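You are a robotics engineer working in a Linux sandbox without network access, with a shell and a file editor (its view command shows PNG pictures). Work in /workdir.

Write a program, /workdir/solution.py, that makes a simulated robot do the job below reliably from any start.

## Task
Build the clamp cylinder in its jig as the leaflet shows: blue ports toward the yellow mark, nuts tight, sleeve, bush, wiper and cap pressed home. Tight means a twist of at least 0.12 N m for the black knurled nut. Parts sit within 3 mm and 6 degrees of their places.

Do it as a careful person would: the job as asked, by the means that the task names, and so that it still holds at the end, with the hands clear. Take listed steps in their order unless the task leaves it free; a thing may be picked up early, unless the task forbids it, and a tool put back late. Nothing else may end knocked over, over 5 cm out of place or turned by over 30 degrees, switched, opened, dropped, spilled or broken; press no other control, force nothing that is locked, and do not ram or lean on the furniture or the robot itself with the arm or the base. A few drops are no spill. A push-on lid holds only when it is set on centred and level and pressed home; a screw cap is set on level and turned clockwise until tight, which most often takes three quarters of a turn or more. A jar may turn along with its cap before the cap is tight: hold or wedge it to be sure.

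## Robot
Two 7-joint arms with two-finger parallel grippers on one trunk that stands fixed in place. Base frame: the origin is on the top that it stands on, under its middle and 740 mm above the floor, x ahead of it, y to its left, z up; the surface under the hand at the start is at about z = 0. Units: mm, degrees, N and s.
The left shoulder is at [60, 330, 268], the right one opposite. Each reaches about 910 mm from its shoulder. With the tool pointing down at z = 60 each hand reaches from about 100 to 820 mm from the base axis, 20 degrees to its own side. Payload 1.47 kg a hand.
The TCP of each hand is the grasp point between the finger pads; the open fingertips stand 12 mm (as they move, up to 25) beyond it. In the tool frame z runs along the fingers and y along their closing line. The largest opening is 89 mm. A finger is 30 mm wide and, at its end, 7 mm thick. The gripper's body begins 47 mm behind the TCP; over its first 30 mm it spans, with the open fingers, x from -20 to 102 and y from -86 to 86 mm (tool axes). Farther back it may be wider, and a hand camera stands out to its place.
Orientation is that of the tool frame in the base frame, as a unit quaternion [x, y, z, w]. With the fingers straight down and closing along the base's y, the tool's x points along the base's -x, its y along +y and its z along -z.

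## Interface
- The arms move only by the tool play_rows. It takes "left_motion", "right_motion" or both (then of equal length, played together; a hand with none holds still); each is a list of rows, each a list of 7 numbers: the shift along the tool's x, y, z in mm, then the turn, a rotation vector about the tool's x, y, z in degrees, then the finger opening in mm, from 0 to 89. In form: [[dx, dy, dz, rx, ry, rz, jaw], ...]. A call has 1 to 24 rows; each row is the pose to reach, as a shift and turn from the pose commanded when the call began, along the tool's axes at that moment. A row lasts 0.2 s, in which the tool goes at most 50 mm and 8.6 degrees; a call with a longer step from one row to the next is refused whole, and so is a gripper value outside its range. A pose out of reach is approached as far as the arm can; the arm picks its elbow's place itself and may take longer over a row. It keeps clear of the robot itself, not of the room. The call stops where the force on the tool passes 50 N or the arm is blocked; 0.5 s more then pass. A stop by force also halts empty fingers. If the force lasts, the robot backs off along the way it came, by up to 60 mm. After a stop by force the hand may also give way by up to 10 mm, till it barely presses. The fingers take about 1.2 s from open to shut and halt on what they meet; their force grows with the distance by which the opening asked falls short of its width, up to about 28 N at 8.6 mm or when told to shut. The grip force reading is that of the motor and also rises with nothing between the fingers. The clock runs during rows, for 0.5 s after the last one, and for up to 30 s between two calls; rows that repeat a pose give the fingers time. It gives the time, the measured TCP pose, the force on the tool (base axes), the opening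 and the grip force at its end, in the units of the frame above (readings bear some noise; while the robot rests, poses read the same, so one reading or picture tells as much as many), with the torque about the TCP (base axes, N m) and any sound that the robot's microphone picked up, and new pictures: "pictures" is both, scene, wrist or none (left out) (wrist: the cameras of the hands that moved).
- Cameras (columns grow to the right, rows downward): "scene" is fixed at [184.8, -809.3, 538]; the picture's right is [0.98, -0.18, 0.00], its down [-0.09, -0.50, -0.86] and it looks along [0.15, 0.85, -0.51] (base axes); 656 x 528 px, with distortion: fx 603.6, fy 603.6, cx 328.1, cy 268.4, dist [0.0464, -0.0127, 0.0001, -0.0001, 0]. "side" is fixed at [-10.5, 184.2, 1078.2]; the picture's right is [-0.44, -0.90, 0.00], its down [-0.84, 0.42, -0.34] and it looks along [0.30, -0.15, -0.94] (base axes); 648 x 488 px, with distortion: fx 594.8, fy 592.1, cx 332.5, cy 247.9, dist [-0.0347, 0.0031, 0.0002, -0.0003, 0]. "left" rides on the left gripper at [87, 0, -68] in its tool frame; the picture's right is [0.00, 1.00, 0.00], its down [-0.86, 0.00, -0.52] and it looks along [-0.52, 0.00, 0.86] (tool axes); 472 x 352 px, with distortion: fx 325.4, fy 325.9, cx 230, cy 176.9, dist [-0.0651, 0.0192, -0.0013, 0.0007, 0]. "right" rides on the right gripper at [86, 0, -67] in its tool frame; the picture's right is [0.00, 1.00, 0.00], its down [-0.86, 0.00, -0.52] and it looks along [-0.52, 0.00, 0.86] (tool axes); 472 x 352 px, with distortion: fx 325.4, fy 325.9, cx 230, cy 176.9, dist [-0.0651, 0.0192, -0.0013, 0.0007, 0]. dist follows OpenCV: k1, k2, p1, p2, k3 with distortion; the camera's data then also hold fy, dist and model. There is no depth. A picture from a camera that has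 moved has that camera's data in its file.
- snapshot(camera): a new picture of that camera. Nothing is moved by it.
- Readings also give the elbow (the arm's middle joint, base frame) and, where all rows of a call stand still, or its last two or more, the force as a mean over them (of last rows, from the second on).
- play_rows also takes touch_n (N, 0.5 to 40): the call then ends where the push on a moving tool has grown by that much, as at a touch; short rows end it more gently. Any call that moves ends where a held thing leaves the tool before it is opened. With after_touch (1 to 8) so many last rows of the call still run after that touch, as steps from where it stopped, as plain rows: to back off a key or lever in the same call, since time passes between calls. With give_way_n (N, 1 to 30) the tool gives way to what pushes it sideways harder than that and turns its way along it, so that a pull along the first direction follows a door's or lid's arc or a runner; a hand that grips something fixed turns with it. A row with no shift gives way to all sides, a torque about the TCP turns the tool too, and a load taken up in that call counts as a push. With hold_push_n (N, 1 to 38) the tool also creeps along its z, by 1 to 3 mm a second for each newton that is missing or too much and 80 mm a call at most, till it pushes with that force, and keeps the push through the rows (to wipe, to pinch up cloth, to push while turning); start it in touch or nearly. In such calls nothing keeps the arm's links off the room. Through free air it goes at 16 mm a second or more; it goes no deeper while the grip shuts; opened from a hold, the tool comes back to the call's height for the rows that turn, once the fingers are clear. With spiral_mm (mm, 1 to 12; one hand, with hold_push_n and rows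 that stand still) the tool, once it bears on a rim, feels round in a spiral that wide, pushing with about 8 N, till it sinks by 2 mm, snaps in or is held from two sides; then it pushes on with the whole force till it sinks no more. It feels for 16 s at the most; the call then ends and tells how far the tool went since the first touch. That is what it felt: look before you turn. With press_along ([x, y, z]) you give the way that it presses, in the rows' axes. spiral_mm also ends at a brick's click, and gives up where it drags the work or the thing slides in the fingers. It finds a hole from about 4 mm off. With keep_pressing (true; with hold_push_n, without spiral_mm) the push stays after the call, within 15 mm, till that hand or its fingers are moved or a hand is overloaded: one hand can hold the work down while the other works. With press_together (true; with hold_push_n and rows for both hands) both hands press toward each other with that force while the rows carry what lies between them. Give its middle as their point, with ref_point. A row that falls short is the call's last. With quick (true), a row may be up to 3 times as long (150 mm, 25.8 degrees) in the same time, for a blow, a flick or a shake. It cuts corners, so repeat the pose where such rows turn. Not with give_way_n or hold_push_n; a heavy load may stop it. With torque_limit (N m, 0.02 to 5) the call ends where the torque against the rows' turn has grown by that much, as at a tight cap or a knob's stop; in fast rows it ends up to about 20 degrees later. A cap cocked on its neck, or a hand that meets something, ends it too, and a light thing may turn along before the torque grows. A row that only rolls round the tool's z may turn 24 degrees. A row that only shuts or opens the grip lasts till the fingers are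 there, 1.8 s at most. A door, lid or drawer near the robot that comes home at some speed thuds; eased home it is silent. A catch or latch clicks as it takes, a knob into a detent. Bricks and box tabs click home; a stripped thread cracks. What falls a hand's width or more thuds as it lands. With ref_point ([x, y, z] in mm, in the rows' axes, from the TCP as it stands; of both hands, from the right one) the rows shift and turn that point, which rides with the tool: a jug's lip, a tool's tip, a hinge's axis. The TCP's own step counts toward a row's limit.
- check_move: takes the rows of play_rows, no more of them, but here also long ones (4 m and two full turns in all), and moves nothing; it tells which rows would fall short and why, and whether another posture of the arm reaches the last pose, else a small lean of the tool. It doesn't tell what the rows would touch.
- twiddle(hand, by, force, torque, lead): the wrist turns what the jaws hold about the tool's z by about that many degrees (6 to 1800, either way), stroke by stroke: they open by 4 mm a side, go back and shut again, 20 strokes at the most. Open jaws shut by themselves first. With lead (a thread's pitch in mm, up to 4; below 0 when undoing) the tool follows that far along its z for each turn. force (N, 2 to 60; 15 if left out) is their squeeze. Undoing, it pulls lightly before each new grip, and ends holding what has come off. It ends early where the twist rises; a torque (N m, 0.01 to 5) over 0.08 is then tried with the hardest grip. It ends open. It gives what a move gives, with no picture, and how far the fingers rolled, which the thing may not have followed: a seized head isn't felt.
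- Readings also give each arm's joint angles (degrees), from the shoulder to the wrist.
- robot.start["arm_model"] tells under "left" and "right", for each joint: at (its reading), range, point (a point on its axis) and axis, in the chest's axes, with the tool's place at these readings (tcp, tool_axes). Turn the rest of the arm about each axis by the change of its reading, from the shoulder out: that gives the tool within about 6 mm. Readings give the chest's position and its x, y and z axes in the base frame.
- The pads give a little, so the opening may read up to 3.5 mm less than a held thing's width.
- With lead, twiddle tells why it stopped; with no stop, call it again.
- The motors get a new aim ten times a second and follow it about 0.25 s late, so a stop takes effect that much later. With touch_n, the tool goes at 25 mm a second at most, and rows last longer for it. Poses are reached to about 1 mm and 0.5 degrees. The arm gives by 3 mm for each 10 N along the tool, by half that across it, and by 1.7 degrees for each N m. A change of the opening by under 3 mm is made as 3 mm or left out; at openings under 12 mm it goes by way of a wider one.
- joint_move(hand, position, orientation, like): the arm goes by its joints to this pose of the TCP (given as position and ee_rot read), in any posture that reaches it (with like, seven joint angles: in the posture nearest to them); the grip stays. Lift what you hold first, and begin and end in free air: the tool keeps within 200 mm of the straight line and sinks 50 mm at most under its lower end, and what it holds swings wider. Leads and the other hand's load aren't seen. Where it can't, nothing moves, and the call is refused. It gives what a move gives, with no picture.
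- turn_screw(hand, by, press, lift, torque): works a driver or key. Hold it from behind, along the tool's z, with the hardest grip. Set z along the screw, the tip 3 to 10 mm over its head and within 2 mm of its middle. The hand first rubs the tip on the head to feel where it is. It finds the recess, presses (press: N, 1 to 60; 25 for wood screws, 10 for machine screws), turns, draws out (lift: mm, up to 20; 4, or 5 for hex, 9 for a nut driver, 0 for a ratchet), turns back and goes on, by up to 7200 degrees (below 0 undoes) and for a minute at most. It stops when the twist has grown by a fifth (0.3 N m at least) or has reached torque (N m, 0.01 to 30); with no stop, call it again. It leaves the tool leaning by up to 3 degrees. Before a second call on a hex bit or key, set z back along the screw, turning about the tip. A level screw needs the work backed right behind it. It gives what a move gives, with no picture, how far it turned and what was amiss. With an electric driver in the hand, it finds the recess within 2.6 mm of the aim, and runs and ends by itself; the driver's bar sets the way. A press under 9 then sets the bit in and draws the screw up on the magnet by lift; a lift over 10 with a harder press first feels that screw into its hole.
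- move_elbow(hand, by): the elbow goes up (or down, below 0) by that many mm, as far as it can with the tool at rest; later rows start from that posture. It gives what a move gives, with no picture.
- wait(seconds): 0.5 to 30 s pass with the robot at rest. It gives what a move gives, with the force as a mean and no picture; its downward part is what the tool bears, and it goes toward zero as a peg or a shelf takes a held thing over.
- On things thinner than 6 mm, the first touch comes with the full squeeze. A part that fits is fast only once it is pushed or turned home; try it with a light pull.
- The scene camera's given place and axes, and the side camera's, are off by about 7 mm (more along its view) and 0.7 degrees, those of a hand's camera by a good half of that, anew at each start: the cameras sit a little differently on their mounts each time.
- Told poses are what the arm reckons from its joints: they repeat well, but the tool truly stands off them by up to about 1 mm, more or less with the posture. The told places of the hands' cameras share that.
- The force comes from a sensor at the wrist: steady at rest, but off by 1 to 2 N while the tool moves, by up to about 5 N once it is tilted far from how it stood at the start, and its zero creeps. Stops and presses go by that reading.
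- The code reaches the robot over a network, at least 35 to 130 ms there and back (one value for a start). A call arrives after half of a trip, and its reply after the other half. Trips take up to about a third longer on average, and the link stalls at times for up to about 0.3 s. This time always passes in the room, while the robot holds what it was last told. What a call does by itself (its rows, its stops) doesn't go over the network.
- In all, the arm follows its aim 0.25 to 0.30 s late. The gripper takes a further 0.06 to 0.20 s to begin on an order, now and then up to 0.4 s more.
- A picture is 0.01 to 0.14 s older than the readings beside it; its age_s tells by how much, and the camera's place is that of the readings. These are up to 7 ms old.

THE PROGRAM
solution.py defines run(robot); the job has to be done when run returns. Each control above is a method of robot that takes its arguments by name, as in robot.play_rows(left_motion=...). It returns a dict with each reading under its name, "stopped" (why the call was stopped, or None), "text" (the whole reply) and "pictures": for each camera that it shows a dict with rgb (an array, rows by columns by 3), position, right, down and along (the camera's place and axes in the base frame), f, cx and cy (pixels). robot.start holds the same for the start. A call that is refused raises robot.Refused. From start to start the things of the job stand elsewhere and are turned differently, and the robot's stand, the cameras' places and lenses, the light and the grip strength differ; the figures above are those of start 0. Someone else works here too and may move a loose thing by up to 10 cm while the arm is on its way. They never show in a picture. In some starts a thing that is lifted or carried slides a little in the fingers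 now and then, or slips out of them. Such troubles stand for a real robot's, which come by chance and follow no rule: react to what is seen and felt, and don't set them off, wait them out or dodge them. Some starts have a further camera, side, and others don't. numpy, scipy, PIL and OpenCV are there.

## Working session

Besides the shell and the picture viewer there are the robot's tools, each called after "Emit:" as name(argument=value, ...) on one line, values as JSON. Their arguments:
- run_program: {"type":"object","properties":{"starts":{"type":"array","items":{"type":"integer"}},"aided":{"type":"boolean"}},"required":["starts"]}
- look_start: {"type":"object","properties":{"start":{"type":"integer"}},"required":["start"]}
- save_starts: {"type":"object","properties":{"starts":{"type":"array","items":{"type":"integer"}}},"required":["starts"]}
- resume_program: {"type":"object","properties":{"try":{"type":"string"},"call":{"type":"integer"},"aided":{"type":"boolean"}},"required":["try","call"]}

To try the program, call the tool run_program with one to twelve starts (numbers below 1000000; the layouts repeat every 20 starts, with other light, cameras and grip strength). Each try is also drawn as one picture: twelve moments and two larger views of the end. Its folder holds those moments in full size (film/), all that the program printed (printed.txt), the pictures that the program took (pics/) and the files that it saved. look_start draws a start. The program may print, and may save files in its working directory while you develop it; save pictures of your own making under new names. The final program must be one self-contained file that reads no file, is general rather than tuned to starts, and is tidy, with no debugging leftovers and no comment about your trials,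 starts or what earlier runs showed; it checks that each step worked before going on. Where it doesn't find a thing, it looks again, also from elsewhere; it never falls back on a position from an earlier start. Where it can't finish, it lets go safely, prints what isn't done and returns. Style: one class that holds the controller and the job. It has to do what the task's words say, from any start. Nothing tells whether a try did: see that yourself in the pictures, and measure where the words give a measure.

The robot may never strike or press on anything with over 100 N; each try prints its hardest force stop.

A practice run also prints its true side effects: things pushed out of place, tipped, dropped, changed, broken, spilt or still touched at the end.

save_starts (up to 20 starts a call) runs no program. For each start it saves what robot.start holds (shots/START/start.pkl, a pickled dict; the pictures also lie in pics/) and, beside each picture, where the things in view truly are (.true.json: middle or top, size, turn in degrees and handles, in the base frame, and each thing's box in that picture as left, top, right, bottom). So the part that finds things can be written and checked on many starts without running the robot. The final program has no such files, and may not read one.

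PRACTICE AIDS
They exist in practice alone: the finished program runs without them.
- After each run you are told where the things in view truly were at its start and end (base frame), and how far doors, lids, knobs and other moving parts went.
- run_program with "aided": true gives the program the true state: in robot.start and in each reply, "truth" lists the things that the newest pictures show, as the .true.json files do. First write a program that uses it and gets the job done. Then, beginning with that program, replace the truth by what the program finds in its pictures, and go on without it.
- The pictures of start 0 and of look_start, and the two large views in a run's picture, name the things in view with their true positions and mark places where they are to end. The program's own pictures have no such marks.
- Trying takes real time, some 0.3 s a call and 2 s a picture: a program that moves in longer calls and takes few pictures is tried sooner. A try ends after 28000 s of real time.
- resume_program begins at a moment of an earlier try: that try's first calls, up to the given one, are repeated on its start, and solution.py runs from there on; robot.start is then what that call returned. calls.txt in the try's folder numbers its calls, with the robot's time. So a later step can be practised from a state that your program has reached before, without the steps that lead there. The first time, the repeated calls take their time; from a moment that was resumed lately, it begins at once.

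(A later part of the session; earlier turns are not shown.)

```bash
cd /workdir; sed -n 300,510p src/45_parts.py; cat tmp/stress.py; cat tmp/ev.sh; cat tmp/lg.sh
```

```text
            spots.append(prism(tray.position + axes @ [x, y, 0], 0, 0, 0, radius, TRAY_TOP, TRAY_TOP))
            solids += [prism(tray.position + axes @ [*stand[:2], 0], bearing(axes[:, 0]), *stand[2:4], 0,
                             TRAY_TOP, stand[4]) for stand in stands]
    pattern = [("wood", 0, border(8, 205, -99, 0, -14), 0.4), ("grey", 0, border(10, 205, -99, 0, 14), 0.6),
               ("wood", 0, border(10, 205, -99, 0, 14), -0.6),
               ("wood", 0, lambda x, y: (np.abs(x - 14) < 10) & (np.abs(np.abs(y) - 240) < 25), 0.2)]
    leaflets = []
    for _, foot, yaw in plan.peaks(pattern, jig.yaw + np.arange(-45, 46, 3), 270, 1, 0.6):
        leaflets.append(LEAFLET @ turn_z(yaw).T + foot)
        solids += [prism(foot + (front + 137) / 2 * heading(yaw), yaw, (137 - front) / 2, 216, 0, 0, 2 * front + 44)
                   for front in range(-6, 120, 15)]
    label = prism(jig.middle - 59.5 * heading(jig.yaw), jig.yaw, 11, 35, 0, JIG_TOP, JIG_TOP)
    return Record(floors=floors, solids=solids, spots=spots, leaflets=leaflets, label=label)


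def lying(yaw, dip=0.0):
    """The axes of a part that lies with its top toward yaw, that much below the level."""
    return turn_z(yaw) @ Rotation.from_euler("y", 90 + dip, degrees=True).as_matrix()


def outlines_of(name, lie):
    return PARTS[name].outlines.get(lie, PARTS[name].outlines[0])


def is_faint(name, lie):
    """Whether the part shows as thin, shiny rods, whose edges are hard to make out."""
    return outlines_of(name, lie)[0][1] == PALER


def fit_part(views, name, position, axes, spread, reaches=(5, 3, 2)):
    lie = lie_of(axes)
    found = fit(views, outlines_of(name, lie), position, axes, spread, reaches,
                tolerance=1.7 if is_faint(name, lie) else 0.9)
    found.name = name
    return found


def ways_to_rest(name, way, yaw, ground, has_fallen):
    """(height of the middle, axes, freedom to turn, doubt) of the ways in which a part can rest on the ground."""
    kind, ways = PARTS[name], []
    if way in ("upright", "either") or kind.is_ring:
        levels = [ground] * has_fallen + [BAR_TOP] if kind.is_ring and ground == TRAY_TOP else [ground]
        ends = [np.eye(3)] + [FLIP] * (has_fallen and -1 in kind.outlines)
        ways += [(level + kind.height / 2, turn_z(yaw) @ end, (0, 0, 6 * bool(kind.period)), 0.03 * k)
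                 for k, level in enumerate(levels) for end in ends]
    if way == "either":
        ways += [(ground + kind.radius, lying(turn), (4, 4, 25), 0.05)
                 for turn in range(0, 360 if name == "bush" else 180, 45)]
    elif way != "upright":
        props = (0, 7, 14) if has_fallen and name != "piston rod" and not kind.is_ring else (0,)
        ways += [(ground + kind.side[0] + prop * kind.height / 120, lying(yaw, kind.side[1] - prop),
                  (3, 3, 5) if has_fallen else (1, 1, 5), prop / 200) for prop in props]
    if kind.is_ring and has_fallen:
        ways += [(ground + kind.height / 2 + kind.radius * math.sin(math.radians(tilt)), lying(turn, tilt - 90),
                  (8, 8, 0), 0.12) for tilt in (20, 45) for turn in range(0, 360, 60)]
    return ways


def settle(views, name, way, middle, yaw, floors, has_fallen):
    """The part that best explains the views, from the ways in which it can rest about that point."""
    views = best_views(views, middle)
    if not views:
        return None
    ray, fits = middle - views[0].origin, []
    for z, axes, turns, doubt in ways_to_rest(name, way, yaw, float(ground_under(middle, floors)), has_fallen):
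        guess = middle + ray * (z - middle[2]) / ray[2] if has_fallen else at_height(middle, z)
        loose = len(views) > 1 or turns[0] == 8
        for height in (4, 0.5) if loose else (0.7,):
            found = fit_part(views, name, guess, axes, (3, 3, height, *turns), (8, 4, 2) if has_fallen else (5, 3, 2))
            if lowest_point(found) > ground_under(found.position + circle(PARTS[name].radius, 0, 8), floors).min() - 3:
                break
        found.doubt = doubt
        fits.append(found)
    return max(fits, key=lambda found: found.match - found.doubt)


def lowest_point(part):
    return min(solid[6] for solid in solids_of(part))


def pattern_height(pattern):
    return max(pattern, key=lambda layer: layer[3])[1]


def find_parts(views, wanted, furniture, known, window=None, earlier_views=()):
    """Looks for so many parts of each name, leaving out what the known solids cover or the earlier views show.

    Within a window, given by two corners, they may have fallen and rest in any way.
    """
    views, earlier_views, has_fallen = copies(views), copies(earlier_views), window is not None
    hide_solids(views + earlier_views, furniture.spots + known)
    for leaflet in furniture.leaflets:
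        hide(views + earlier_views, leaflet)
    plan, earlier = (some and Plan(some, *(window or BENCH), 2.0, furniture.floors) for some in (views, earlier_views))
    parts, missing = [], dict(wanted)
    # The holes of the other parts look like nuts, so the nuts come last.
    for names in ([name for name in wanted if name != "nut"], [name for name in wanted if name == "nut"]):
        candidates = []
        for name in filter(wanted.get, names):
            kind = PARTS[name]
            for way, pattern in kind.patterns.items():
                if way == "fallen" and not has_fallen:
                    continue
                lies = way in ("lying", "fallen")
                yaws = range(0, 360 if lies else kind.period or 1, 6)
                reach = max(kind.height / 2 * lies, 1.4 * kind.radius) + 13
                least = 0.15 if has_fallen else 0.3
                for score, foot, yaw in plan.peaks(pattern, yaws, reach, wanted[name] + 5, least, earlier):
                    middle = foot + UP * (kind.side[0] if lies else pattern_height(pattern) if kind.is_ring
                                          else kind.height / 2)
                    found = settle(views, name, way, middle, yaw, furniture.floors, has_fallen)
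                    if found:
                        on_label = name == "sleeve" and distances(foot, [furniture.label])[0] < 3
                        part = loose_part(name, found.position, found.axes)
                        part.match, part.quality = found.match, found.match + 0.5 * score - 0.27 * on_label
                        candidates.append(part)
        for part in sorted(candidates, key=lambda part: -part.quality):
            taken = [solid for other in parts for solid in solids_of(other)]
            if part.quality > 0.7 and missing[part.name] and np.all(distances(part.position, taken) > 2):
                parts.append(part)
                missing[part.name] -= 1
                hide_solids(views, solids_of(part))
        plan.layers.clear()
    return parts


def laid_down(part, floors):
    """The pose in which a part rests on its ground, nearest to the one given."""
    kind, lie = PARTS[part.name], lie_of(part.axes)
    ground = float(ground_under(part.position, floors))
    if not lie:
        axis = lying(bearing(part.axes[:, 2]), kind.side[1])[:, 2]
        height = ground + kind.side[0]
    else:
        on_bar = kind.is_ring and part.position[2] - kind.height / 2 > (TRAY_TOP + BAR_TOP) / 2
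        axis, height = lie * UP, (BAR_TOP if on_bar else ground) + kind.height / 2
    return at_height(part.position, height), Rotation.align_vectors(axis, part.axes[:, 2])[0].as_matrix() @ part.axes


def refit(views, part, floors):
    """A known part's pose from close views. One that lies flat keeps to its ground."""
    if is_askew(part):
        return fit_part(views, part.name, part.position, part.axes, (3, 3, 1, 2, 2, 2), (8, 4, 2))
    position, axes = laid_down(part, floors)
    turns = (0, 0, 5 * bool(PARTS[part.name].period)) if lie_of(axes) else (3, 3, 10)
    if part.position[2] > position[2] + 4:
        axes = axes if lie_of(axes) else part.axes
        return fit_part(views, part.name, part.position, axes, (3, 3, 3, *turns), (8, 4, 2))
    return fit_part(views, part.name, position, axes, (3, 3, 0.7, *turns), (8, 4, 2))


def shows_in_place(view, part):
    """Whether a part that was fitted in the cylinder is really there, and not its neighbour of like outline."""
    least_match, *arc = SIGNS.get(part.name, (0.35,))
    if part.name == "gasket" and part.position[2] > 60:
        least_match = 0.48  # the barrel's bore is dark by itself
    if part.match < least_match:
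        return False
    if part.name == "piston rod":
        shaft = [(cylinder(6, -32, 50), None), (cylinder(5, 53, 63), None)]
        return fit([view], shaft, part.position, part.axes, (1, 1, 0, 1, 1, 0), (4, 2)).match > 0.48
    if not arc:
        return True
    colour, radius, height, half_angle, least_share = arc
    azimuths = bearing((view.origin - part.position) @ part.axes) + np.linspace(-half_angle, half_angle, 24)
    points = part.position + np.array([radius * heading(azimuth) + UP * height for azimuth in azimuths]) @ part.axes.T
    return likeness(sample(view.image, project(view, points)), colour).mean() > least_share


def marked_face(part, axes):
    """The middle and normal of the face with a cover's port, or with the cap's opening, given its axes."""
    kind = PARTS[part.name]
    if kind.period:
        height = 10 if part.name == "end cover" else 18
        return part.position + axes @ [kind.radius, 0, height - kind.height / 2], axes[:, 0]
    return part.position - axes[:, 2] * kind.height / 2, -axes[:, 2]


def shows_mark(views, part, axes):
    """Whether the part has its port or opening where these axes put it; None if no view shows that face."""
    middle, normal = marked_face(part, axes)
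    if part.name == "cap":
        colours = face_colours(views, middle, normal, 2.5, 0.55)
        side = face_colours(views, part.position + UP * 6, UP, 4, 0.3) if abs(normal[2]) < 0.8 else colours
        if colours is None or side is None:
            return None
        return bool(np.median(colours[:, 0]) < min(85, 0.6 * np.median(side[:, 0]) if side is not colours else 85))
    colours = face_colours(views, middle, normal, 5, 0.25)
    if colours is None:
        return None
    red, blue, _ = tones(colours)
    return bool(np.percentile(blue - red, 80) > -0.17)


def face_colours(views, middle, normal, radius, least):
    """The colours round a face's middle in the view that shows it largest, in pixels a mm, if one does."""
    across = unit(np.cross(normal, UP if abs(normal[2]) < 0.8 else heading(0)))
    steps = np.linspace(-radius, radius, 5)
    points = middle + box(steps, steps, [0]) @ np.array([across, np.cross(normal, across), normal])
    colours = None
    for view in views:
        pixels, ray = project(view, points), view.origin - middle
        size = view.focal[0] * (ray @ normal) / (ray @ ray)
        if size > least and np.all(in_picture(view, pixels) & (sample(view.blocked, pixels) == 0)):
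            least, colours = size, sample(view.image, pixels)
    return colours


class Stress(Dev):
    P=0.65
    def go_over(s,options,height):
        options=list(options)
        if s.held and options and s.rng.random()<s.chance:
            s.chance=0.08; hand=s.held.hand; p0=s.aim[hand][0]
            wide=min(OPEN,(60 if s.held.name=='gasket' else s.held.width+14))
            if s.rng.random()<0.5:
                top,_=s.high_over(hand,p0,s.aim[hand][1],s.posture(hand))
                s.move(hand,at_height(p0,p0[2]+s.rng.uniform(0.05,1)*(top[2]-p0[2]))); s.grip(hand,wide)
            else:
                s.rise(hand); a=s.aim[hand][0]; g=at_height(options[0].position,a[2]); d=apart(a,g); f=s.rng.uniform(0,max(d-150,1))/d
                s.move(hand,a+f*(g-a)); s.jaw[hand]=wide; s.move(hand,a+min(f+130/d,1)*(g-a),step=45)
            L('      INJECTED LOST',s.state['time'],s.held.name,s.pose(hand)[0])
            raise Lost
        return super().go_over(options,height)
    def run_down(s,nut): nut.position=nut.position+UP*6
    def tighten_all(s): pass
    def build(s):
        s.rng=np.random.default_rng(int(s.robot.start['pictures']['scene']['rgb'].sum())); s.chance=0.05
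        s.take_stock(); s.clear_jig()
        for step in STEPS[:10]+STEPS[14:]+STEPS[10:14]:
            s.chance=s.P*(0.6 if step.name=='nut' else 1)
            try: s.install(step)
            except Unfinished as e:
                L('STEP FAILED',step.name,e); print('FAILED',e,round(s.state['time']))
                if s.held: s.let_go_safely()
                if step.name in('end cover','piston rod','barrel','rod cover'): raise
                s.built.append(s.free_seats(step)[0]); s.loose=[p for p in s.loose if p.name!=step.name or step.name in('nut','gasket')]
            s.done+=1
    def cp(s,name):
        r=vars(s).pop('rng'); super().cp(name); s.rng=r
def run(robot):
    b=Stress(Counter(robot))
    guarded(b,b.run)
    s=robot.snapshot(camera='scene')
#!/bin/bash
# unusual events of runs
for d in "$@"; do echo "== $d"; awk '/^CP /{step=$2" "$3} /LOST|FAILED|pick -> False|put_aside\(|nudge\(|search\(|free_up\(|measure False|insert -> None|sits -> False|-> None$|Traceback|lose_sight/{ sub(/^ +/,""); print "["step"] "substr($0,1,130)}' /workdir/runs/$d/log.txt | grep -v "^\[ \] search"; done
#!/bin/bash
# compact log: tmp/lg.sh RUN [from-pattern-line] 
grep -v -E "^CP|measure_held|let_go\(|orient\(|choose_grasp\(|fetch ->|fetch\(|changed by as much|lower\(|push_down" /workdir/runs/$1/log.txt | sed -E 's/ cpu0\.[0-9]//; s/z\[-?0\.0, -?0\.0, 1\.0\]//g; s/ T \[[^]]*\]//; s/^ +//; s/ +/ /g' | cut -c1-170
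```

```bash
cd /workdir; for s in 21 23 30 32 22 26 35; do echo "=== $s"; grep -n -i "wiper" runs/063_start$s/log.txt | cut -c1-200 | head -30; done
```

```text
=== 21
612:install(wiper) t1144
613:CP wiper call 730 t 1143.8
614:  fetch(wiper) t1144
615:    orient(wiper@[362.5 -77.1  30.1] z[0.0, 0.0, 1.0]) t1144
617:    choose_grasp(wiper@[362.5 -77.1  30.1] z[0.0, 0.0, 1.0], fn) t1144
619:    pick(wiper@[362.5 -77.1  30.1] z[0.0, 0.0, 1.0], grasp(right yaw180 lean0 aside0 d3.5 o35 c0.1)) t1144
621:      measure True wiper@[362.6 -76.1  30.1] z[0.0, 0.0, 1.0] m0.75 n43 err [ 0.6 -0.1  0.1]
623:      measure True wiper@[362.4 -76.4  30.3] z[0.0, 0.0, 1.0] m0.63 n54 err [ 0.4 -0.4  0.3]
627:  insert(wiper) t1166
629:      INJECTED LOST 1170.3 wiper [354.8 109.4 236.4]
630:  look_for(wiper@[354.7 109.4 213.2] z[-0.0, -0.0, 1.0]) t1170
634:        look_closer(wiper@[359.1  94.4   4. ] z[-0.0, -0.0, 1.0]) t1174
637:        measure True wiper@[358.8  94.4   4.5] z[-0.0, 0.0, 1.0] m0.78 n36 err [0.8 0.4 0.5]
638:  fetch(wiper) t1180
639:    orient(wiper@[358.8  94.4   4.5] z[-0.0, 0.0, 1.0]) t1180
641:    choose_grasp(wiper@[358.8  94.4   4.5] z[-0.0, 0.0, 1.0], fn) t1180
643:    pick(wiper@[358.8  94.4   4.5] z[-0.0, 0.0, 1.0], grasp(right yaw225 lean0 aside0 d3.5 o35 c0.0)) t1180
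645:      measure True wiper@[358.8  94.5   4.3] z[-0.0, 0.0, 1.0] m0.73 n43 err [0.8 0.5 0.3]
647:      measure True wiper@[358.6  94.4   4.5] z[-0.0, 0.0, 1.0] m0.68 n54 err [0.6 0.4 0.5]
651:  fetch(wiper) t1195
652:    orient(wiper@[358.6  94.4   4.5] z[-0.0, 0.0, 1.0]) t1195
654:    choose_grasp(wiper@[358.6  94.4   4.5] z[-0.0, 0.0, 1.0], fn) t1195
656:    pick(wiper@[358.6  94.4   4.5] z[-0.0, 0.0, 1.0], grasp(left yaw165 lean0 aside0 d3.5 o35 c0.0)) t1195
658:      measure True wiper@[358.4  94.4   4.6] z[-0.0, -0.0, 1.0] m0.84 n44 err [0.4 0.4 0.6]
660:      measure True wiper@[358.3  94.4   4.9] z[-0.0, 0.0, 1.0] m0.78 n55 err [0.3 0.4 0.9]
664:  insert(wiper) t1218
665:    SLIDE wiper w 22.5 22.5 [0. 0. 0.] [0. 0. 0.]
667:  insert -> wiper@[350.5 199.9 127. ] z[0.0, 0.0, 1.0] cpu0.2
668:  sits(wiper, wiper@[350.5 199.9 127. ] z[0.0, 0.0, 1.0]) t1231
669:        look 115 left bush[-0.5, 0.1, 112.0]t0 wiper[-0.5, 0.1, 127.0]t180
=== 23
676:install(wiper) t1262
677:CP wiper call 847 t 1261.6
678:  fetch(wiper) t1262
679:    orient(wiper@[ 216.2 -137.9   29.7] z[0.0, -0.0, 1.0]) t1262
681:    choose_grasp(wiper@[ 216.2 -137.9   29.7] z[0.0, -0.0, 1.0], fn) t1262
683:    pick(wiper@[ 216.2 -137.9   29.7] z[0.0, -0.0, 1.0], grasp(left yaw180 lean0 aside0 d3.5 o35 c0.1)) t1262
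685:      measure True wiper@[ 215.8 -137.4   30.2] z[0.0, 0.0, 1.0] m0.69 n44 err [-0.2  0.6  0.2]
687:      measure True wiper@[ 215.5 -137.4   30.1] z[-0.0, 0.0, 1.0] m0.66 n56 err [-0.5  0.6  0.1]
691:  insert(wiper) t1276
693:      INJECTED LOST 1278.7 wiper [ 215.4 -137.6  184. ]
694:  look_for(wiper@[ 215.2 -137.6  161.6] z[-0.0, 0.0, 1.0]) t1279
698:        look_closer(wiper@[ 215.  -110.1   22. ] z[-0.0, 0.0, 1.0]) t1284
701:        measure True wiper@[ 215.1 -110.5   22.7] z[0.0, 0.0, 1.0] m0.74 n33 err [0.1 0.5 0.7]
702:  fetch(wiper) t1289
703:    orient(wiper@[ 215.1 -110.5   22.7] z[0.0, 0.0, 1.0]) t1289
705:    choose_grasp(wiper@[ 215.1 -110.5   22.7] z[0.0, 0.0, 1.0], fn) t1289
707:    pick(wiper@[ 215.1 -110.5   22.7] z[0.0, 0.0, 1.0], grasp(left yaw90 lean0 aside0 d3.5 o35 c0.0)) t1289
709:      measure True wiper@[ 215.1 -110.5   22.5] z[0.0, 0.0, 1.0] m0.65 n35 err [0.1 0.5 0.5]
711:      measure True wiper@[ 214.9 -110.6   22.4] z[0.0, -0.0, 1.0] m0.54 n43 err [-0.1  0.4  0.4]
715:  insert(wiper) t1305
716:    SLIDE wiper w 22.8 22.8 [0. 0. 0.] [0. 0. 0.]
719:  insert -> wiper@[250.2 150.5 127. ] z[0.0, 0.0, 1.0] cpu0.2
720:  sits(wiper, wiper@[250.2 150.5 127. ] z[0.0, 0.0, 1.0]) t1321
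721:        look 115 left bush[-0.2, -0.5, 112.0]t0 wiper[-0.2, -0.5, 127.0]t180
722:    SIGHT wiper v 115 m0.38 t0 [-0.3 -0.3 -0.2] true [-0.2 -0.5  0. ] 180 -> (False, 0)
724:  press_home(wiper, False) t1326
740:STEP FAILED wiper the wiper did not snap home
749:        look 116 right bush[-0.2, 0.5, 112.0]t0 wiper[-0.2, 0.5, 127.0]t180
751:      look 117 right bush[-0.2, 0.5, 112.0]t0 wiper[-0.2, 0.5, 127.0]t180
761:        look 118 right bush[-0.2, 0.5, 112.0]t0 wiper[-0.2, 0.5, 127.0]t180
=== 30
508:install(wiper) t862
509:CP wiper call 586 t 861.8
510:  fetch(wiper) t862
511:    orient(wiper@[ 491.1 -300.9   30. ] z[0.0, 0.0, 1.0]) t862
513:    choose_grasp(wiper@[ 491.1 -300.9   30. ] z[0.0, 0.0, 1.0], fn) t862
515:    pick(wiper@[ 491.1 -300.9   30. ] z[0.0, 0.0, 1.0], grasp(right yaw180 lean0 aside0 d3.5 o35 c0.3)) t862
517:      measure True wiper@[ 491.6 -301.    30. ] z[0.0, 0.0, 1.0] m0.74 n45 err [ 0.6 -1.   0. ]
519:      measure True wiper@[ 491.4 -300.7   30. ] z[0.0, 0.0, 1.0] m0.60 n58 err [ 0.4 -0.7  0. ]
523:  insert(wiper) t882
524:      INJECTED LOST 884.4 wiper [ 491.2 -300.8  118.3]
525:  look_for(wiper@[ 491.5 -300.8   95.3] z[0.0, 0.0, 1.0]) t884
529:        look_closer(wiper@[ 493.1 -269.6   22. ] z[-0.0, 0.0, 1.0]) t890
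532:        measure True wiper@[ 493.5 -270.    22.5] z[0.0, 0.0, 1.0] m0.76 n32 err [ 0.5 -1.   0.5]
533:  fetch(wiper) t894
534:    orient(wiper@[ 493.5 -270.    22.5] z[0.0, 0.0, 1.0]) t894
536:    choose_grasp(wiper@[ 493.5 -270.    22.5] z[0.0, 0.0, 1.0], fn) t894
538:    pick(wiper@[ 493.5 -270.    22.5] z[0.0, 0.0, 1.0], grasp(right yaw255 lean0 aside0 d3.5 o35 c0.1)) t894
540:      measure True wiper@[ 493.7 -269.8   22.4] z[0.0, 0.0, 1.0] m0.88 n38 err [ 0.7 -0.8  0.4]
542:      measure True wiper@[ 493.8 -269.9   22.5] z[0.0, 0.0, 1.0] m0.77 n51 err [ 0.8 -0.9  0.5]
546:  insert(wiper) t911
547:    SLIDE wiper w 22.4 22.4 [0. 0. 0.] [0. 0. 0.]
549:  insert -> wiper@[400.2  -0.8 127. ] z[0.0, 0.0, 1.0] cpu0.1
550:  sits(wiper, wiper@[400.2  -0.8 127. ] z[0.0, 0.0, 1.0]) t925
551:        look 104 right bush[-0.2, -0.2, 112.0]t0 wiper[-0.2, -0.2, 127.0]t180
552:    SIGHT wiper v 104 m0.39 t0 [ 0.3 -1.2 -0.8] true [-0.2 -0.2  0. ] 180 -> (False, 0)
554:  press_home(wiper, False) t931
570:STEP FAILED wiper the wiper did not snap home
579:        look 105 right bush[-1.2, -0.2, 112.0]t0 wiper[-1.2, -0.2, 127.0]t180
581:      look 106 right bush[-1.2, -0.2, 112.0]t0 wiper[-1.2, -0.2, 127.0]t180
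591:        look 107 right bush[-1.2, -0.2, 112.0]t0 wiper[-1.2, -0.2, 127.0]t180
=== 32
778:install(wiper) t1412
779:CP wiper call 850 t 1412.2
780:  fetch(wiper) t1412
781:    orient(wiper@[ 368.8 -490.2   29.9] z[0.0, -0.0, 1.0]) t1412
783:    choose_grasp(wiper@[ 368.8 -490.2   29.9] z[0.0, -0.0, 1.0], fn) t1412
785:    pick(wiper@[ 368.8 -490.2   29.9] z[0.0, -0.0, 1.0], grasp(right yaw180 lean0 aside0 d3.5 o35 c0.2)) t1412
787:      measure True wiper@[ 369.4 -489.9   30.1] z[0.0, -0.0, 1.0] m0.67 n44 err [-0.6  0.1  0.1]
789:      measure True wiper@[ 369.3 -490.2   30.3] z[0.0, -0.0, 1.0] m0.60 n55 err [-0.7 -0.2  0.3]
793:  insert(wiper) t1426
795:      INJECTED LOST 1429.1 wiper [ 368.7 -490.1  196.8]
796:  look_for(wiper@[ 368.4 -490.   173.9] z[0.0, 0.0, 1.0]) t1429
800:        look_closer(wiper@[ 368.6 -549.5   22. ] z[0.0, -0.0, 1.0]) t1434
803:        measure True wiper@[ 368.6 -549.4   22.5] z[0.0, 0.0, 1.0] m0.81 n37 err [-0.4 -0.4  0.5]
804:  fetch(wiper) t1438
805:    orient(wiper@[ 368.6 -549.4   22.5] z[0.0, 0.0, 1.0]) t1438
807:    choose_grasp(wiper@[ 368.6 -549.4   22.5] z[0.0, 0.0, 1.0], fn) t1438
809:    pick(wiper@[ 368.6 -549.4   22.5] z[0.0, 0.0, 1.0], grasp(right yaw150 lean0 aside0 d3.5 o35 c0.0)) t1438
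811:      measure True wiper@[ 368.7 -549.4   22.6] z[0.0, 0.0, 1.0] m0.81 n43 err [-0.3 -0.4  0.6]
813:      measure True wiper@[ 368.4 -549.1   22. ] z[-0.0, 0.0, 1.0] m0.75 n54 err [-0.6 -0.1 -0. ]
817:  insert(wiper) t1452
819:      INJECTED LOST 1456.8 wiper [ 392.9 -275.8  236.4]
820:  look_for(wiper@[ 393.1 -275.9  213.4] z[-0.0, 0.0, 1.0]) t1457
824:        look_closer(wiper@[ 384.1 -346.     4. ] z[0.0, 0.0, 1.0]) t1461
827:        measure True wiper@[ 384.9 -345.8    7. ] z[-0.14, 0.26, 0.96] m0.60 n37 err [-0.1  0.2  3. ]
828:  fetch(wiper) t1466
829:    orient(wiper@[ 384.9 -345.8    7. ] z[-0.14, 0.26, 0.96]) t1466
831:    choose_grasp(wiper@[ 384.9 -345.8    7. ] z[-0.14, 0.26, 0.96], fn) t1466
832:    move_aside(wiper@[ 384.9 -345.8    7. ] z[-0.14, 0.26, 0.96]) t1466
833:      choose_grasp(wiper@[ 384.9 -345.8    7. ] z[-0.14, 0.26, 0.96], fn) t1466
835:      pick(wiper@[ 384.9 -345.8    7. ] z[-0.14, 0.26, 0.96], grasp(right yaw99 lean0 aside10 d3.5 o35 c1.4)) t1466
=== 22
629:install(wiper) t1085
630:CP wiper call 716 t 1085.0
631:  fetch(wiper) t1085
632:    orient(wiper@[ 369.8 -390.    30.3] z[0.0, -0.0, 1.0]) t1085
634:    choose_grasp(wiper@[ 369.8 -390.    30.3] z[0.0, -0.0, 1.0], fn) t1085
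636:    pick(wiper@[ 369.8 -390.    30.3] z[0.0, -0.0, 1.0], grasp(right yaw165 lean0 aside0 d3.5 o35 c0.1)) t1085
638:      measure True wiper@[ 370.4 -390.2   29.9] z[0.0, -0.0, 1.0] m0.85 n43 err [ 0.4 -0.2 -0.1]
640:      measure True wiper@[ 370.1 -390.    30.1] z[0.0, 0.0, 1.0] m0.61 n54 err [0.1 0.  0.1]
644:  insert(wiper) t1100
646:      INJECTED LOST 1104.7 wiper [ 388.  -222.8  236.1]
647:  look_for(wiper@[ 387.9 -222.7  212.7] z[0.0, 0.0, 1.0]) t1105
651:        look_closer(wiper@[ 378.8 -324.7   21.9] z[-0.0, -0.0, 1.0]) t1109
654:        measure True wiper@[ 379.2 -324.3   23. ] z[0.0, -0.0, 1.0] m0.85 n29 err [ 1.2 -0.3  1. ]
655:  fetch(wiper) t1114
656:    orient(wiper@[ 379.2 -324.3   23. ] z[0.0, -0.0, 1.0]) t1114
658:    choose_grasp(wiper@[ 379.2 -324.3   23. ] z[0.0, -0.0, 1.0], fn) t1114
660:    pick(wiper@[ 379.2 -324.3   23. ] z[0.0, -0.0, 1.0], grasp(right yaw177 lean0 aside0 d3.5 o35 c0.1)) t1114
662:      measure True wiper@[ 379.2 -324.1   23.2] z[0.0, -0.0, 1.0] m0.82 n34 err [ 1.2 -0.1  1.2]
664:      measure True wiper@[ 379.1 -323.7   23. ] z[0.0, -0.0, 1.0] m0.69 n43 err [1.1 0.3 1. ]
668:  insert(wiper) t1129
669:    SLIDE wiper w 22.8 22.8 [0. 0. 0.] [0. 0. 0.]
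675:  insert -> wiper@[ 400.4 -100.4  127. ] z[0.0, 0.0, 1.0] cpu0.3
676:  sits(wiper, wiper@[ 400.4 -100.4  127. ] z[0.0, 0.0, 1.0]) t1160
677:        look 121 right bush[-0.4, 0.4, 112.0]t0 wiper[-1.4, 0.4, 128.0]t0
678:    SIGHT wiper v 121 m0.49 t0 [-0.9  0.1  0.2] true [-1.4  0.4  1. ] 0 -> (False, 0)
680:  press_home(wiper, False) t1166
691:        look 122 right bush[-0.4, 0.4, 112.0]t0 wiper[-0.4, 0.4, 127.0]t0
697:      look 123 right bush[-0.4, 0.4, 112.0]t0 wiper[-0.4, 0.4, 127.0]t0
699:      look 124 right bush[-0.4, 0.4, 112.0]t0 wiper[-0.4, 0.4, 127.0]t0
708:        look 125 right bush[-0.4, 0.4, 112.0]t0 wiper[-0.4, 0.4, 127.0]t0
=== 26
453:install(wiper) t865
454:CP wiper call 575 t 864.6
455:  fetch(wiper) t865
456:    orient(wiper@[393.3 -55.7  30.6] z[0.0, -0.0, 1.0]) t865
458:    choose_grasp(wiper@[393.3 -55.7  30.6] z[0.0, -0.0, 1.0], fn) t865
460:    pick(wiper@[393.3 -55.7  30.6] z[0.0, -0.0, 1.0], grasp(left yaw135 lean0 aside0 d3.5 o35 c0.0)) t865
462:      measure True wiper@[393.3 -55.   30.2] z[0.0, -0.0, 1.0] m0.84 n44 err [-0.7 -0.   0.2]
464:      measure True wiper@[393.5 -55.   30.3] z[0.0, -0.0, 1.0] m0.63 n55 err [-0.5 -0.   0.3]
468:  insert(wiper) t881
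469:      INJECTED LOST 883.0 wiper [393.1 -55.3 102.7]
470:  look_for(wiper@[392.8 -54.9  80.1] z[0.0, -0.0, 1.0]) t883
474:        look_closer(wiper@[392.7 -53.2  22.1] z[0.0, -0.0, 1.0]) t888
477:        measure True wiper@[394.  -54.5  30. ] z[0.0, 0.0, 1.0] m0.81 n37 err [-0.   0.5 -0. ]
478:  fetch(wiper) t893
479:    orient(wiper@[394.  -54.5  30. ] z[0.0, 0.0, 1.0]) t893
481:    choose_grasp(wiper@[394.  -54.5  30. ] z[0.0, 0.0, 1.0], fn) t893
483:    pick(wiper@[394.  -54.5  30. ] z[0.0, 0.0, 1.0], grasp(left yaw135 lean0 aside0 d3.5 o35 c0.3)) t893
485:      measure True wiper@[394.2 -54.5  29.6] z[0.0, -0.0, 1.0] m0.78 n44 err [ 0.2  0.5 -0.4]
487:      measure True wiper@[393.9 -54.6  30. ] z[0.0, -0.0, 1.0] m0.63 n55 err [-0.1  0.4 -0. ]
491:  insert(wiper) t911
492:    SLIDE wiper w 22.8 22.8 [0. 0. 0.] [0. 0. 0.]
495:  insert -> wiper@[349.9 249.6 127. ] z[0.0, 0.0, 1.0] cpu0.2
496:  sits(wiper, wiper@[349.9 249.6 127. ] z[0.0, 0.0, 1.0]) t937
497:        look 90 left bush[0.1, 0.4, 112.0]t0 wiper[-0.9, 0.4, 128.0]t0
498:    SIGHT wiper v 90 m0.41 t0 [-0.5  0.3  0.4] true [-0.9  0.4  1. ] 0 -> (False, 0)
500:  press_home(wiper, False) t942
515:      look 91 left bush[0.1, 0.4, 112.0]t0 wiper[0.1, 0.4, 127.0]t0
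517:      look 92 left bush[0.1, 0.4, 112.0]t0 wiper[0.1, 0.4, 127.0]t0
527:        look 93 left bush[0.1, 0.4, 112.0]t0 wiper[0.1, 0.4, 127.0]t0
530:            look 94 left bush[0.1, 0.4, 112.0]t0 wiper[0.1, 0.4, 127.0]t0
=== 35
769:install(wiper) t1341
770:CP wiper call 774 t 1341.4
771:  fetch(wiper) t1341
772:    orient(wiper@[ 491.9 -181.7   30.6] z[0.0, 0.0, 1.0]) t1341
774:    choose_grasp(wiper@[ 491.9 -181.7   30.6] z[0.0, 0.0, 1.0], fn) t1341
776:    pick(wiper@[ 491.9 -181.7   30.6] z[0.0, 0.0, 1.0], grasp(right yaw195 lean0 aside0 d3.5 o35 c0.0)) t1341
778:      measure True wiper@[ 491.7 -181.3   30.3] z[0.0, 0.0, 1.0] m0.63 n46 err [-0.3  0.7  0.3]
780:      measure True wiper@[ 491.7 -181.5   30.3] z[0.0, 0.0, 1.0] m0.66 n59 err [-0.3  0.5  0.3]
784:  insert(wiper) t1363
785:    SLIDE wiper w 22.8 22.8 [0. 0. 0.] [0. 0. 0.]
788:  insert -> wiper@[399.6  99.8 127. ] z[0.0, 0.0, 1.0] cpu0.2
789:  sits(wiper, wiper@[399.6  99.8 127. ] z[0.0, 0.0, 1.0]) t1382
790:        look 142 right bush[0.4, -0.8, 112.0]t0 wiper[0.4, 0.2, 128.0]t0
791:    SIGHT wiper v 142 m0.37 t0 [0.4 0.3 0.3] true [0.4 0.2 1. ] 0 -> (False, 0)
793:  press_home(wiper, False) t1388
808:      look 143 left bush[0.4, 0.2, 112.0]t0 wiper[0.4, 0.2, 127.0]t0
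810:      look 144 left bush[0.4, 0.2, 112.0]t0 wiper[0.4, 0.2, 127.0]t0
820:        look 145 left bush[0.4, 0.2, 112.0]t0 wiper[0.4, 0.2, 127.0]t0
823:            look 146 left bush[0.4, 0.2, 112.0]t0 wiper[0.4, 0.2, 127.0]t0
832:      look 147 left bush[0.4, 0.2, 112.0]t0 wiper[0.4, 0.2, 127.0]t0
834:      look 148 left bush[0.4, 0.2, 112.0]t0 wiper[0.4, 0.2, 127.0]t0
844:        look 149 left bush[0.4, 0.2, 112.0]t0 wiper[0.4, 0.2, 127.0]t0 cap[0.4, -0.8, 151.0]t0
862:      look 150 left bush[0.4, 0.2, 112.0]t0 wiper[0.4, 0.2, 127.0]t0 cap[0.4, -0.8, 150.0]t0
867:              look 151 left bush[0.4, 0.2, 112.0]t0 wiper[0.4, 0.2, 127.0]t0 cap[0.4, -0.8, 150.0]t0
870:                  look 152 left bush[0.4, 0.2, 112.0]t0 wiper[0.4, 0.2, 127.0]t0 cap[0.4, -0.8, 150.0]t0
881:      look 153 left bush[0.4, 0.2, 112.0]t0 wiper[0.4, 0.2, 127.0]t0 cap[0.4, -0.8, 150.0]t0
883:      look 154 left bush[0.4, 0.2, 112.0]t0 wiper[0.4, 0.2, 127.0]t0 cap[0.4, -0.8, 150.0]t0
893:        look 155 left bush[0.4, 0.2, 112.0]t0 wiper[0.4, 0.2, 127.0]t0 cap[0.4, -0.8, 150.0]t0
896:            look 156 left bush[0.4, 0.2, 112.0]t0 wiper[0.4, 0.2, 127.0]t0 cap[0.4, -0.8, 150.0]t0
905:      look 157 left bush[0.4, 0.2, 112.0]t0 wiper[0.4, 0.2, 127.0]t0 cap[0.4, -0.8, 150.0]t0
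```

```bash
cd /workdir; cat devaid.py; ls runs/063_start21 | head -40
```

```text
import pickle, time, sys, traceback, os
np.set_printoptions(precision=1,suppress=True,linewidth=200)
class _P(pickle.Pickler):
    def reducer_override(self,o):
        if isinstance(o,SimpleNamespace):
            d=dict(vars(o))
            if 'image' in d:
                d['scale']=max(1,d['image'].max()/255); d['image']=cv2.imencode('.png',(d['image']/d['scale']).round().astype(np.uint8),[cv2.IMWRITE_PNG_COMPRESSION,1])[1]; d.pop('blocked',None)
            return (SimpleNamespace,(),d)
        return NotImplemented
def dump(name,obj):
    with open(name+'.pkl','wb') as f: _P(f).dump(obj)
def undump(path):
    made=[]
    def mk():
        made.append(Record()); return made[-1]
    class U(pickle.Unpickler):
        def find_class(self,m,n): return mk if n=='SimpleNamespace' else super().find_class(m,n)
    o=U(open(path,'rb')).load()
    for v in made:
        if hasattr(v,'image'):
            v.image=v.image.astype(np.float32) if v.image.ndim==3 else cv2.imdecode(v.image,1).astype(np.float32)*np.float32(v.scale)
            if not hasattr(v,'blocked'): v.blocked=finger_mask(v)
    return o
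def L(*a):
    with open('log.txt','a') as f: print(*a,file=f)
def show(b,h,tag=''):
    l=b.state; p,R=b.pose(h)
    L('   ',tag,'t',l['time'],p,'e',(p-b.aim[h][0]).round(1),'F',l[h+'_force'],'T',l[h+'_ft_torque'],'w',l[h+'_grip_width'],(l['stopped'] or '')[:60])
class Counter:
    """counts robot calls"""
    def __init__(s,r,n=0): s._r=r; s.n=n; s.start=r.start; s.Refused=r.Refused
    def __getattr__(s,k):
        f=getattr(s._r,k)
        def g(**a):
            s.n+=1
            try: return f(**a)
            except s.Refused as e:
                L('      REFUSED',k,str(e)[:110]); raise
        return g
TNAME={'end cover':'end cover','piston rod':'piston rod','black gasket':'gasket','blue piston seal':'blue seal','white guide ring':'white ring','dark piston plate':'piston plate','cylinder barrel':'barrel','rod cover':'rod cover','brass cushion sleeve':'sleeve','bronze rod bush':'bush','green wiper ring':'wiper','red thread cap':'cap','black knurled nut':'nut'}
def brief(a):
    if isinstance(a,SimpleNamespace):
        if hasattr(a,'image'): return f'view{getattr(a,"k","")}'
        if hasattr(a,'lean'): return f'grasp({getattr(a,"hand","")} yaw{a.yaw:.0f} lean{a.lean} aside{a.aside} d{a.depth:.1f} o{a.opening} c{a.cost:.1f})'
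        if hasattr(a,'name') and hasattr(a,'position'): return f'{a.name}@{a.position} z{a.axes[:,2].round(2).tolist()}'
        if hasattr(a,'name'): return a.name
        return '{'+' '.join(f'{k}={brief(v)}' for k,v in vars(a).items() if k not in('axes','posture','seat','views'))+'}'
    if callable(a): return 'fn'
    if isinstance(a,(list,tuple)): return '['+','.join(map(brief,a[:4]))+']'
    if isinstance(a,(float,np.floating)): return f'{a:.2f}'
    if isinstance(a,np.ndarray) and a.size>7: return 'arr'
    return str(a)
QUIET={'call','pose','force','opening','play','move','shift','grip','posture','carried','high_over','rise','view_of','look','on_jig','arm_bases','things','obstacles','missing','seat','ways_to_seat','ways_aside','in_reach','arm_model','joint_move','swing','still_held','build','roll','doubt','go_over','grasp_to_move','shielded','run','free_seats','seen_by','see_held','lost_part','seat_below','spot_costs','ways_to_drag'}
LAST={}
def _spy(name,f):
    def g(*a,**k):
        r=f(*a,**k); LAST[name]=(a,r); return r
    return g
refit=_spy('refit',refit); shows_in_place=_spy('shows',shows_in_place)
class Dev(CylinderBuilder):
    stack=[]; nview=0; keep=True; cpu=0
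    def call(s,control,**k):
        try: r=super().call(control,**k)
        except Lost:
            L('      LOST',s.state['time'],control,s.state['stopped'],s.held.name,s.pose(s.held.hand)[0],s.opening(s.held.hand),s.state.get('heard')); raise
        if r.get('heard'): L('      HEARD',r['time'],r.get('heard'))
        if r.get('stopped') and 'as much as was asked' not in r['stopped'] : L('      STOPPED',r['time'],control,r['stopped'][:100])
        return r
    def look(s,camera):
        r=s.robot.snapshot(camera=camera); v=s.view_of(r['pictures'][camera],camera)
        v.truth=r.get('truth'); v.tag='/'.join(s.stack); v.time=s.state['time']; v.k=Dev.nview; Dev.nview+=1
        v.step=len(s.built); s.last_view=v
        if s.keep and 'survey' not in s.stack:
            os.makedirs('v',exist_ok=True)
            dump(f'v/{v.k:03d}',dict(view=v,held=s.held,loose=[Record(**{**vars(p),'views':[]}) for p in s.loose],built=s.built,jig=s.jig,jig_by=s.jig_by,floors=s.furniture.floors))
            T=''
            if v.truth and s.jig:
                T=' '.join(f"{TNAME.get(t['name'],t['name'])[:7]}{(np.array(t['centre'])-s.jig.middle).round(1).tolist()}t{t['tilt']:.0f}" for t in v.truth if apart(t['centre'],s.jig.middle)<45 and (t['centre'][2]>100 or s.built and TNAME.get(t['name'])==s.built[-1].name))
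            L('  '*len(s.stack)+f'look {v.k} {camera}',T)
        return v
    def cp(s,name):
        d={k:v for k,v in vars(s).items() if k not in('robot','views','last_view')}
        d['state']={k:v for k,v in d['state'].items() if k!='pictures'}
        dump(f'cp_{s.robot.n}',d); L('CP',name,'call',s.robot.n,'t',s.state['time'])
        if not os.path.exists('views.pkl'): dump('views',s.views)
    def clear_jig(s):
        s.cp('clear'); return super().clear_jig()
    def install(s,step):
        s.cp(step.name); return super().install(step)
def _wrap(name):
    f=getattr(Dev,name)
    def g(s,*a,**k):
        quiet='survey' in s.stack or name in('come_down','park','feel','measure','follow_slide','sight','let_go','lower','look_at','push_down')
        ind='  '*len(s.stack)
        if not quiet: L(f'{ind}{name}({", ".join(map(brief,a))}) t{s.state["time"]:.0f}')
        if name=='follow_slide': s.nom=s.held.position.copy(),s.held.axes.copy()
        s.stack.append(name); c=time.process_time()
        try: r=f(s,*a,**k)
        finally: s.stack.pop()
        if name=='feel': show(s,a[0],ind+f'feel->{r} to {a[1]}')
        elif name=='measure':
            T=[t for t in (a[1].truth or []) if TNAME.get(t['name'])==a[0].name]; e=min([a[0].position-t['centre'] for t in T]+[np.full(3,99.)],key=np.linalg.norm)
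            L(ind+'measure',r,brief(a[0]),f'm{LAST["refit"][1].match:.2f} n{LAST["refit"][1].seen} err',e)
        elif name=='sight':
            T=[t for t in s.last_view.truth or [] if TNAME.get(t['name'])==a[1].name]; t=min(T,key=lambda t:np.linalg.norm(t['centre']-a[1].position),default=None)
            L(ind+'SIGHT',a[1].name,'v',s.last_view.k,' | '.join(f'm{F.match:.2f} t{F.tilt:.0f} {F.position-a[1].position}' for F in [LAST['shows'][0][1]]+[r]*(r is not None and r is not LAST['shows'][0][1])),'true',t and (t['centre']-a[1].position),t and t['tilt'],'->',r and (r.amiss,round(r.tilt)))
        elif name=='follow_slide':
            h=s.held; L(ind+'SLIDE',h.name,'w',h.width,s.opening(h.hand),(h.position-s.nom[0]),Rotation.from_matrix(h.axes@s.nom[1].T).as_rotvec(degrees=True))
        elif name=='come_down' and not r: L(ind+'come_down FAILED',a[0],a[1])
        elif not quiet and (r is not None): L(f'{ind}{name} -> {brief(r)} cpu{time.process_time()-c:.1f}')
        return r
    setattr(Dev,name,g)
for _n,_f in list(vars(CylinderBuilder).items()):
    if callable(_f) and not _n.startswith('_') and _n not in QUIET: _wrap(_n)
def restore(robot,folder,call,cls=None):
    cls=cls or Dev
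    b=cls.__new__(cls); vars(b).update(undump(f'/workdir/runs/{folder}/cp_{call}.pkl')); b.views=undump(f'/workdir/runs/{folder}/views.pkl')
    b.robot=Counter(robot,call); b.state.update(robot.start); return b
def guarded(b,f):
    try: f(); print('DONE t',b.state['time'])
    except Exception as e:
        L(traceback.format_exc()); print('FAIL t',b.state['time'],len(b.built),repr(e)[:200],traceback.format_exc().splitlines()[-3:-1] if not isinstance(e,Unfinished) else '')
def resume(robot,cls=None):
    """restores the checkpoint that fits robot.start"""
    import glob,re
    t=robot.start['time']
    for f in sorted(glob.glob('/workdir/runs/*/log.txt'))[::-1]:
        for m in re.finditer(r'^CP (.*) call (\d+) t ([\d.]+)',open(f).read(),re.M):
            if abs(float(m.group(3))-t)<6:
                folder=f.split('/')[-2]
                if not os.path.exists(f'/workdir/runs/{folder}/cp_{m.group(2)}.pkl'): continue
                s=undump(f'/workdir/runs/{folder}/cp_{m.group(2)}.pkl')['state']
                if all(np.linalg.norm(np.array(s[h+'_position'])-robot.start[h+'_position'])<4 for h in HANDS):
                    print('resumed',folder,m.group(1),m.group(2)); return restore(robot,folder,int(m.group(2)),cls)
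    raise RuntimeError('no checkpoint')
def tail(n=60,w=170):
    import re
    print('\n'.join(re.sub(r' T \[[^]]*\]','',re.sub(' +',' ',l))[:w] for l in open('log.txt').read().splitlines()[-n:]))
calls.txt
cp_1089.pkl
cp_1140.pkl
cp_1221.pkl
cp_142.pkl
cp_185.pkl
cp_268.pkl
cp_340.pkl
cp_367.pkl
cp_42.pkl
cp_429.pkl
cp_518.pkl
cp_587.pkl
cp_63.pkl
cp_668.pkl
cp_730.pkl
cp_832.pkl
cp_932.pkl
cp_97.pkl
film
film.png
log.txt
pics
printed.txt
solution.py
v
views.pkl
```

```bash
cd /workdir; grep -h "SIGHT" runs/0[4-6]*/log.txt | sed -E 's/^ +//' | awk '{n=$2; if($2=="blue"||$2=="white"||$2=="piston"||$2=="rod"||$2=="end") n=$2" "$3; for(i=1;i<=NF;i++) if($i=="->") t=$(i-1); if (t=="None") k="none"; else if (t>150) k="inv"; else if (t>30) k="side"; else k="up"; c[n" "k]++} END{for(x in c) print x, c[x]}' | sort; grep -l "SIGHT sleeve.* 1[5-8][0-9] ->" runs/*/log.txt
```

```text
barrel inv 7
barrel side 2
barrel up 49
blue seal inv 9
blue seal side 1
blue seal up 129
bush inv 1
bush up 54
cap up 54
end cover up 58
gasket inv 1
gasket side 1
gasket up 144
nut inv 6
nut side 7
nut up 215
piston plate inv 2
piston plate up 59
piston rod side 1
piston rod up 56
rod cover up 57
sleeve inv 2
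sleeve side 2
sleeve up 53
white ring inv 5
white ring up 75
wiper inv 4
wiper side 1
wiper up 51
runs/063_start22/log.txt
runs/063_start38/log.txt
```

```bash
cd /workdir; ls tmp/*.png | head -50; ls pics | head; cat tmp/vw.py; cat tmp/off.py
```

```text
tmp/a.png
tmp/b.png
tmp/m0.png
tmp/m1.png
tmp/m2.png
tmp/m3.png
tmp/m4.png
tmp/m5.png
tmp/m6.png
tmp/m7.png
tmp/m8.png
tmp/m9.png
tmp/top0.png
tmp/top1.png
from dv import *
def V(run,k): return undump(f'/workdir/runs/{run}/v/{k:03d}.pkl')
def allv(run,tag):
    import re
    out=[]
    for f in sorted(glob.glob(f'/workdir/runs/{run}/v/*.pkl')):
        d=undump(f)
        if re.search(tag,d['view'].tag): out.append(d)
    return out
def gam(v,g=0.75): return (255*(np.clip(v.image,0,255)/255)**g)[::-1,::-1].astype(np.uint8).copy()
def lab(im,t): im=np.ascontiguousarray(im); cv2.putText(im,t,(3,12),0,0.45,(0,255,255),1); return im
if __name__=='__main__':
    run=sys.argv[1]; ks=[int(a) for a in sys.argv[2:]]
    save([lab(gam(V(run,k)['view']),str(k)) for k in ks],min(len(ks),3 if len(ks)!=4 else 2))
from vw import *
import re
class FakeRobot:
    class Refused(Exception): pass
    start={}
def cps(run): return [(m.group(1),int(m.group(2))) for m in re.finditer(r'^CP (.*) call (\d+)',open(f'/workdir/runs/{run}/log.txt').read(),re.M)]
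def load(run,call=None):
    call=call or cps(run)[-1][1]
    b=CylinderBuilder.__new__(CylinderBuilder); vars(b).update(undump(f'/workdir/runs/{run}/cp_{call}.pkl')); b.views=undump(f'/workdir/runs/{run}/views.pkl'); b.robot=FakeRobot(); return b
def topmap(b,c,half=120,sc=3,z=10):
    vs=best_views(b.views,at_height(c,z),2)
    ims=[]
    for v in vs:
        im=rect(v,at_height(c,z),(0,-1,0),(1,0,0),half,sc,0)
        A,B=np.meshgrid(np.arange(-half,half,1/sc),np.arange(half,-half,-1/sc)); P=np.array([c[0]+B,c[1]-A]).transpose(1,2,0)
        for s in b.obstacles()[1:]:
            if distances(np.array(c),[s])[0]<1.5*half:
                m=(distances(P,[s])[...,0]<0).astype(np.uint8); cs,_=cv2.findContours(m,cv2.RETR_LIST,cv2.CHAIN_APPROX_NONE); cv2.drawContours(im,cs,-1,(0,255,0),1)
        ims.append(im)
    return ims
```

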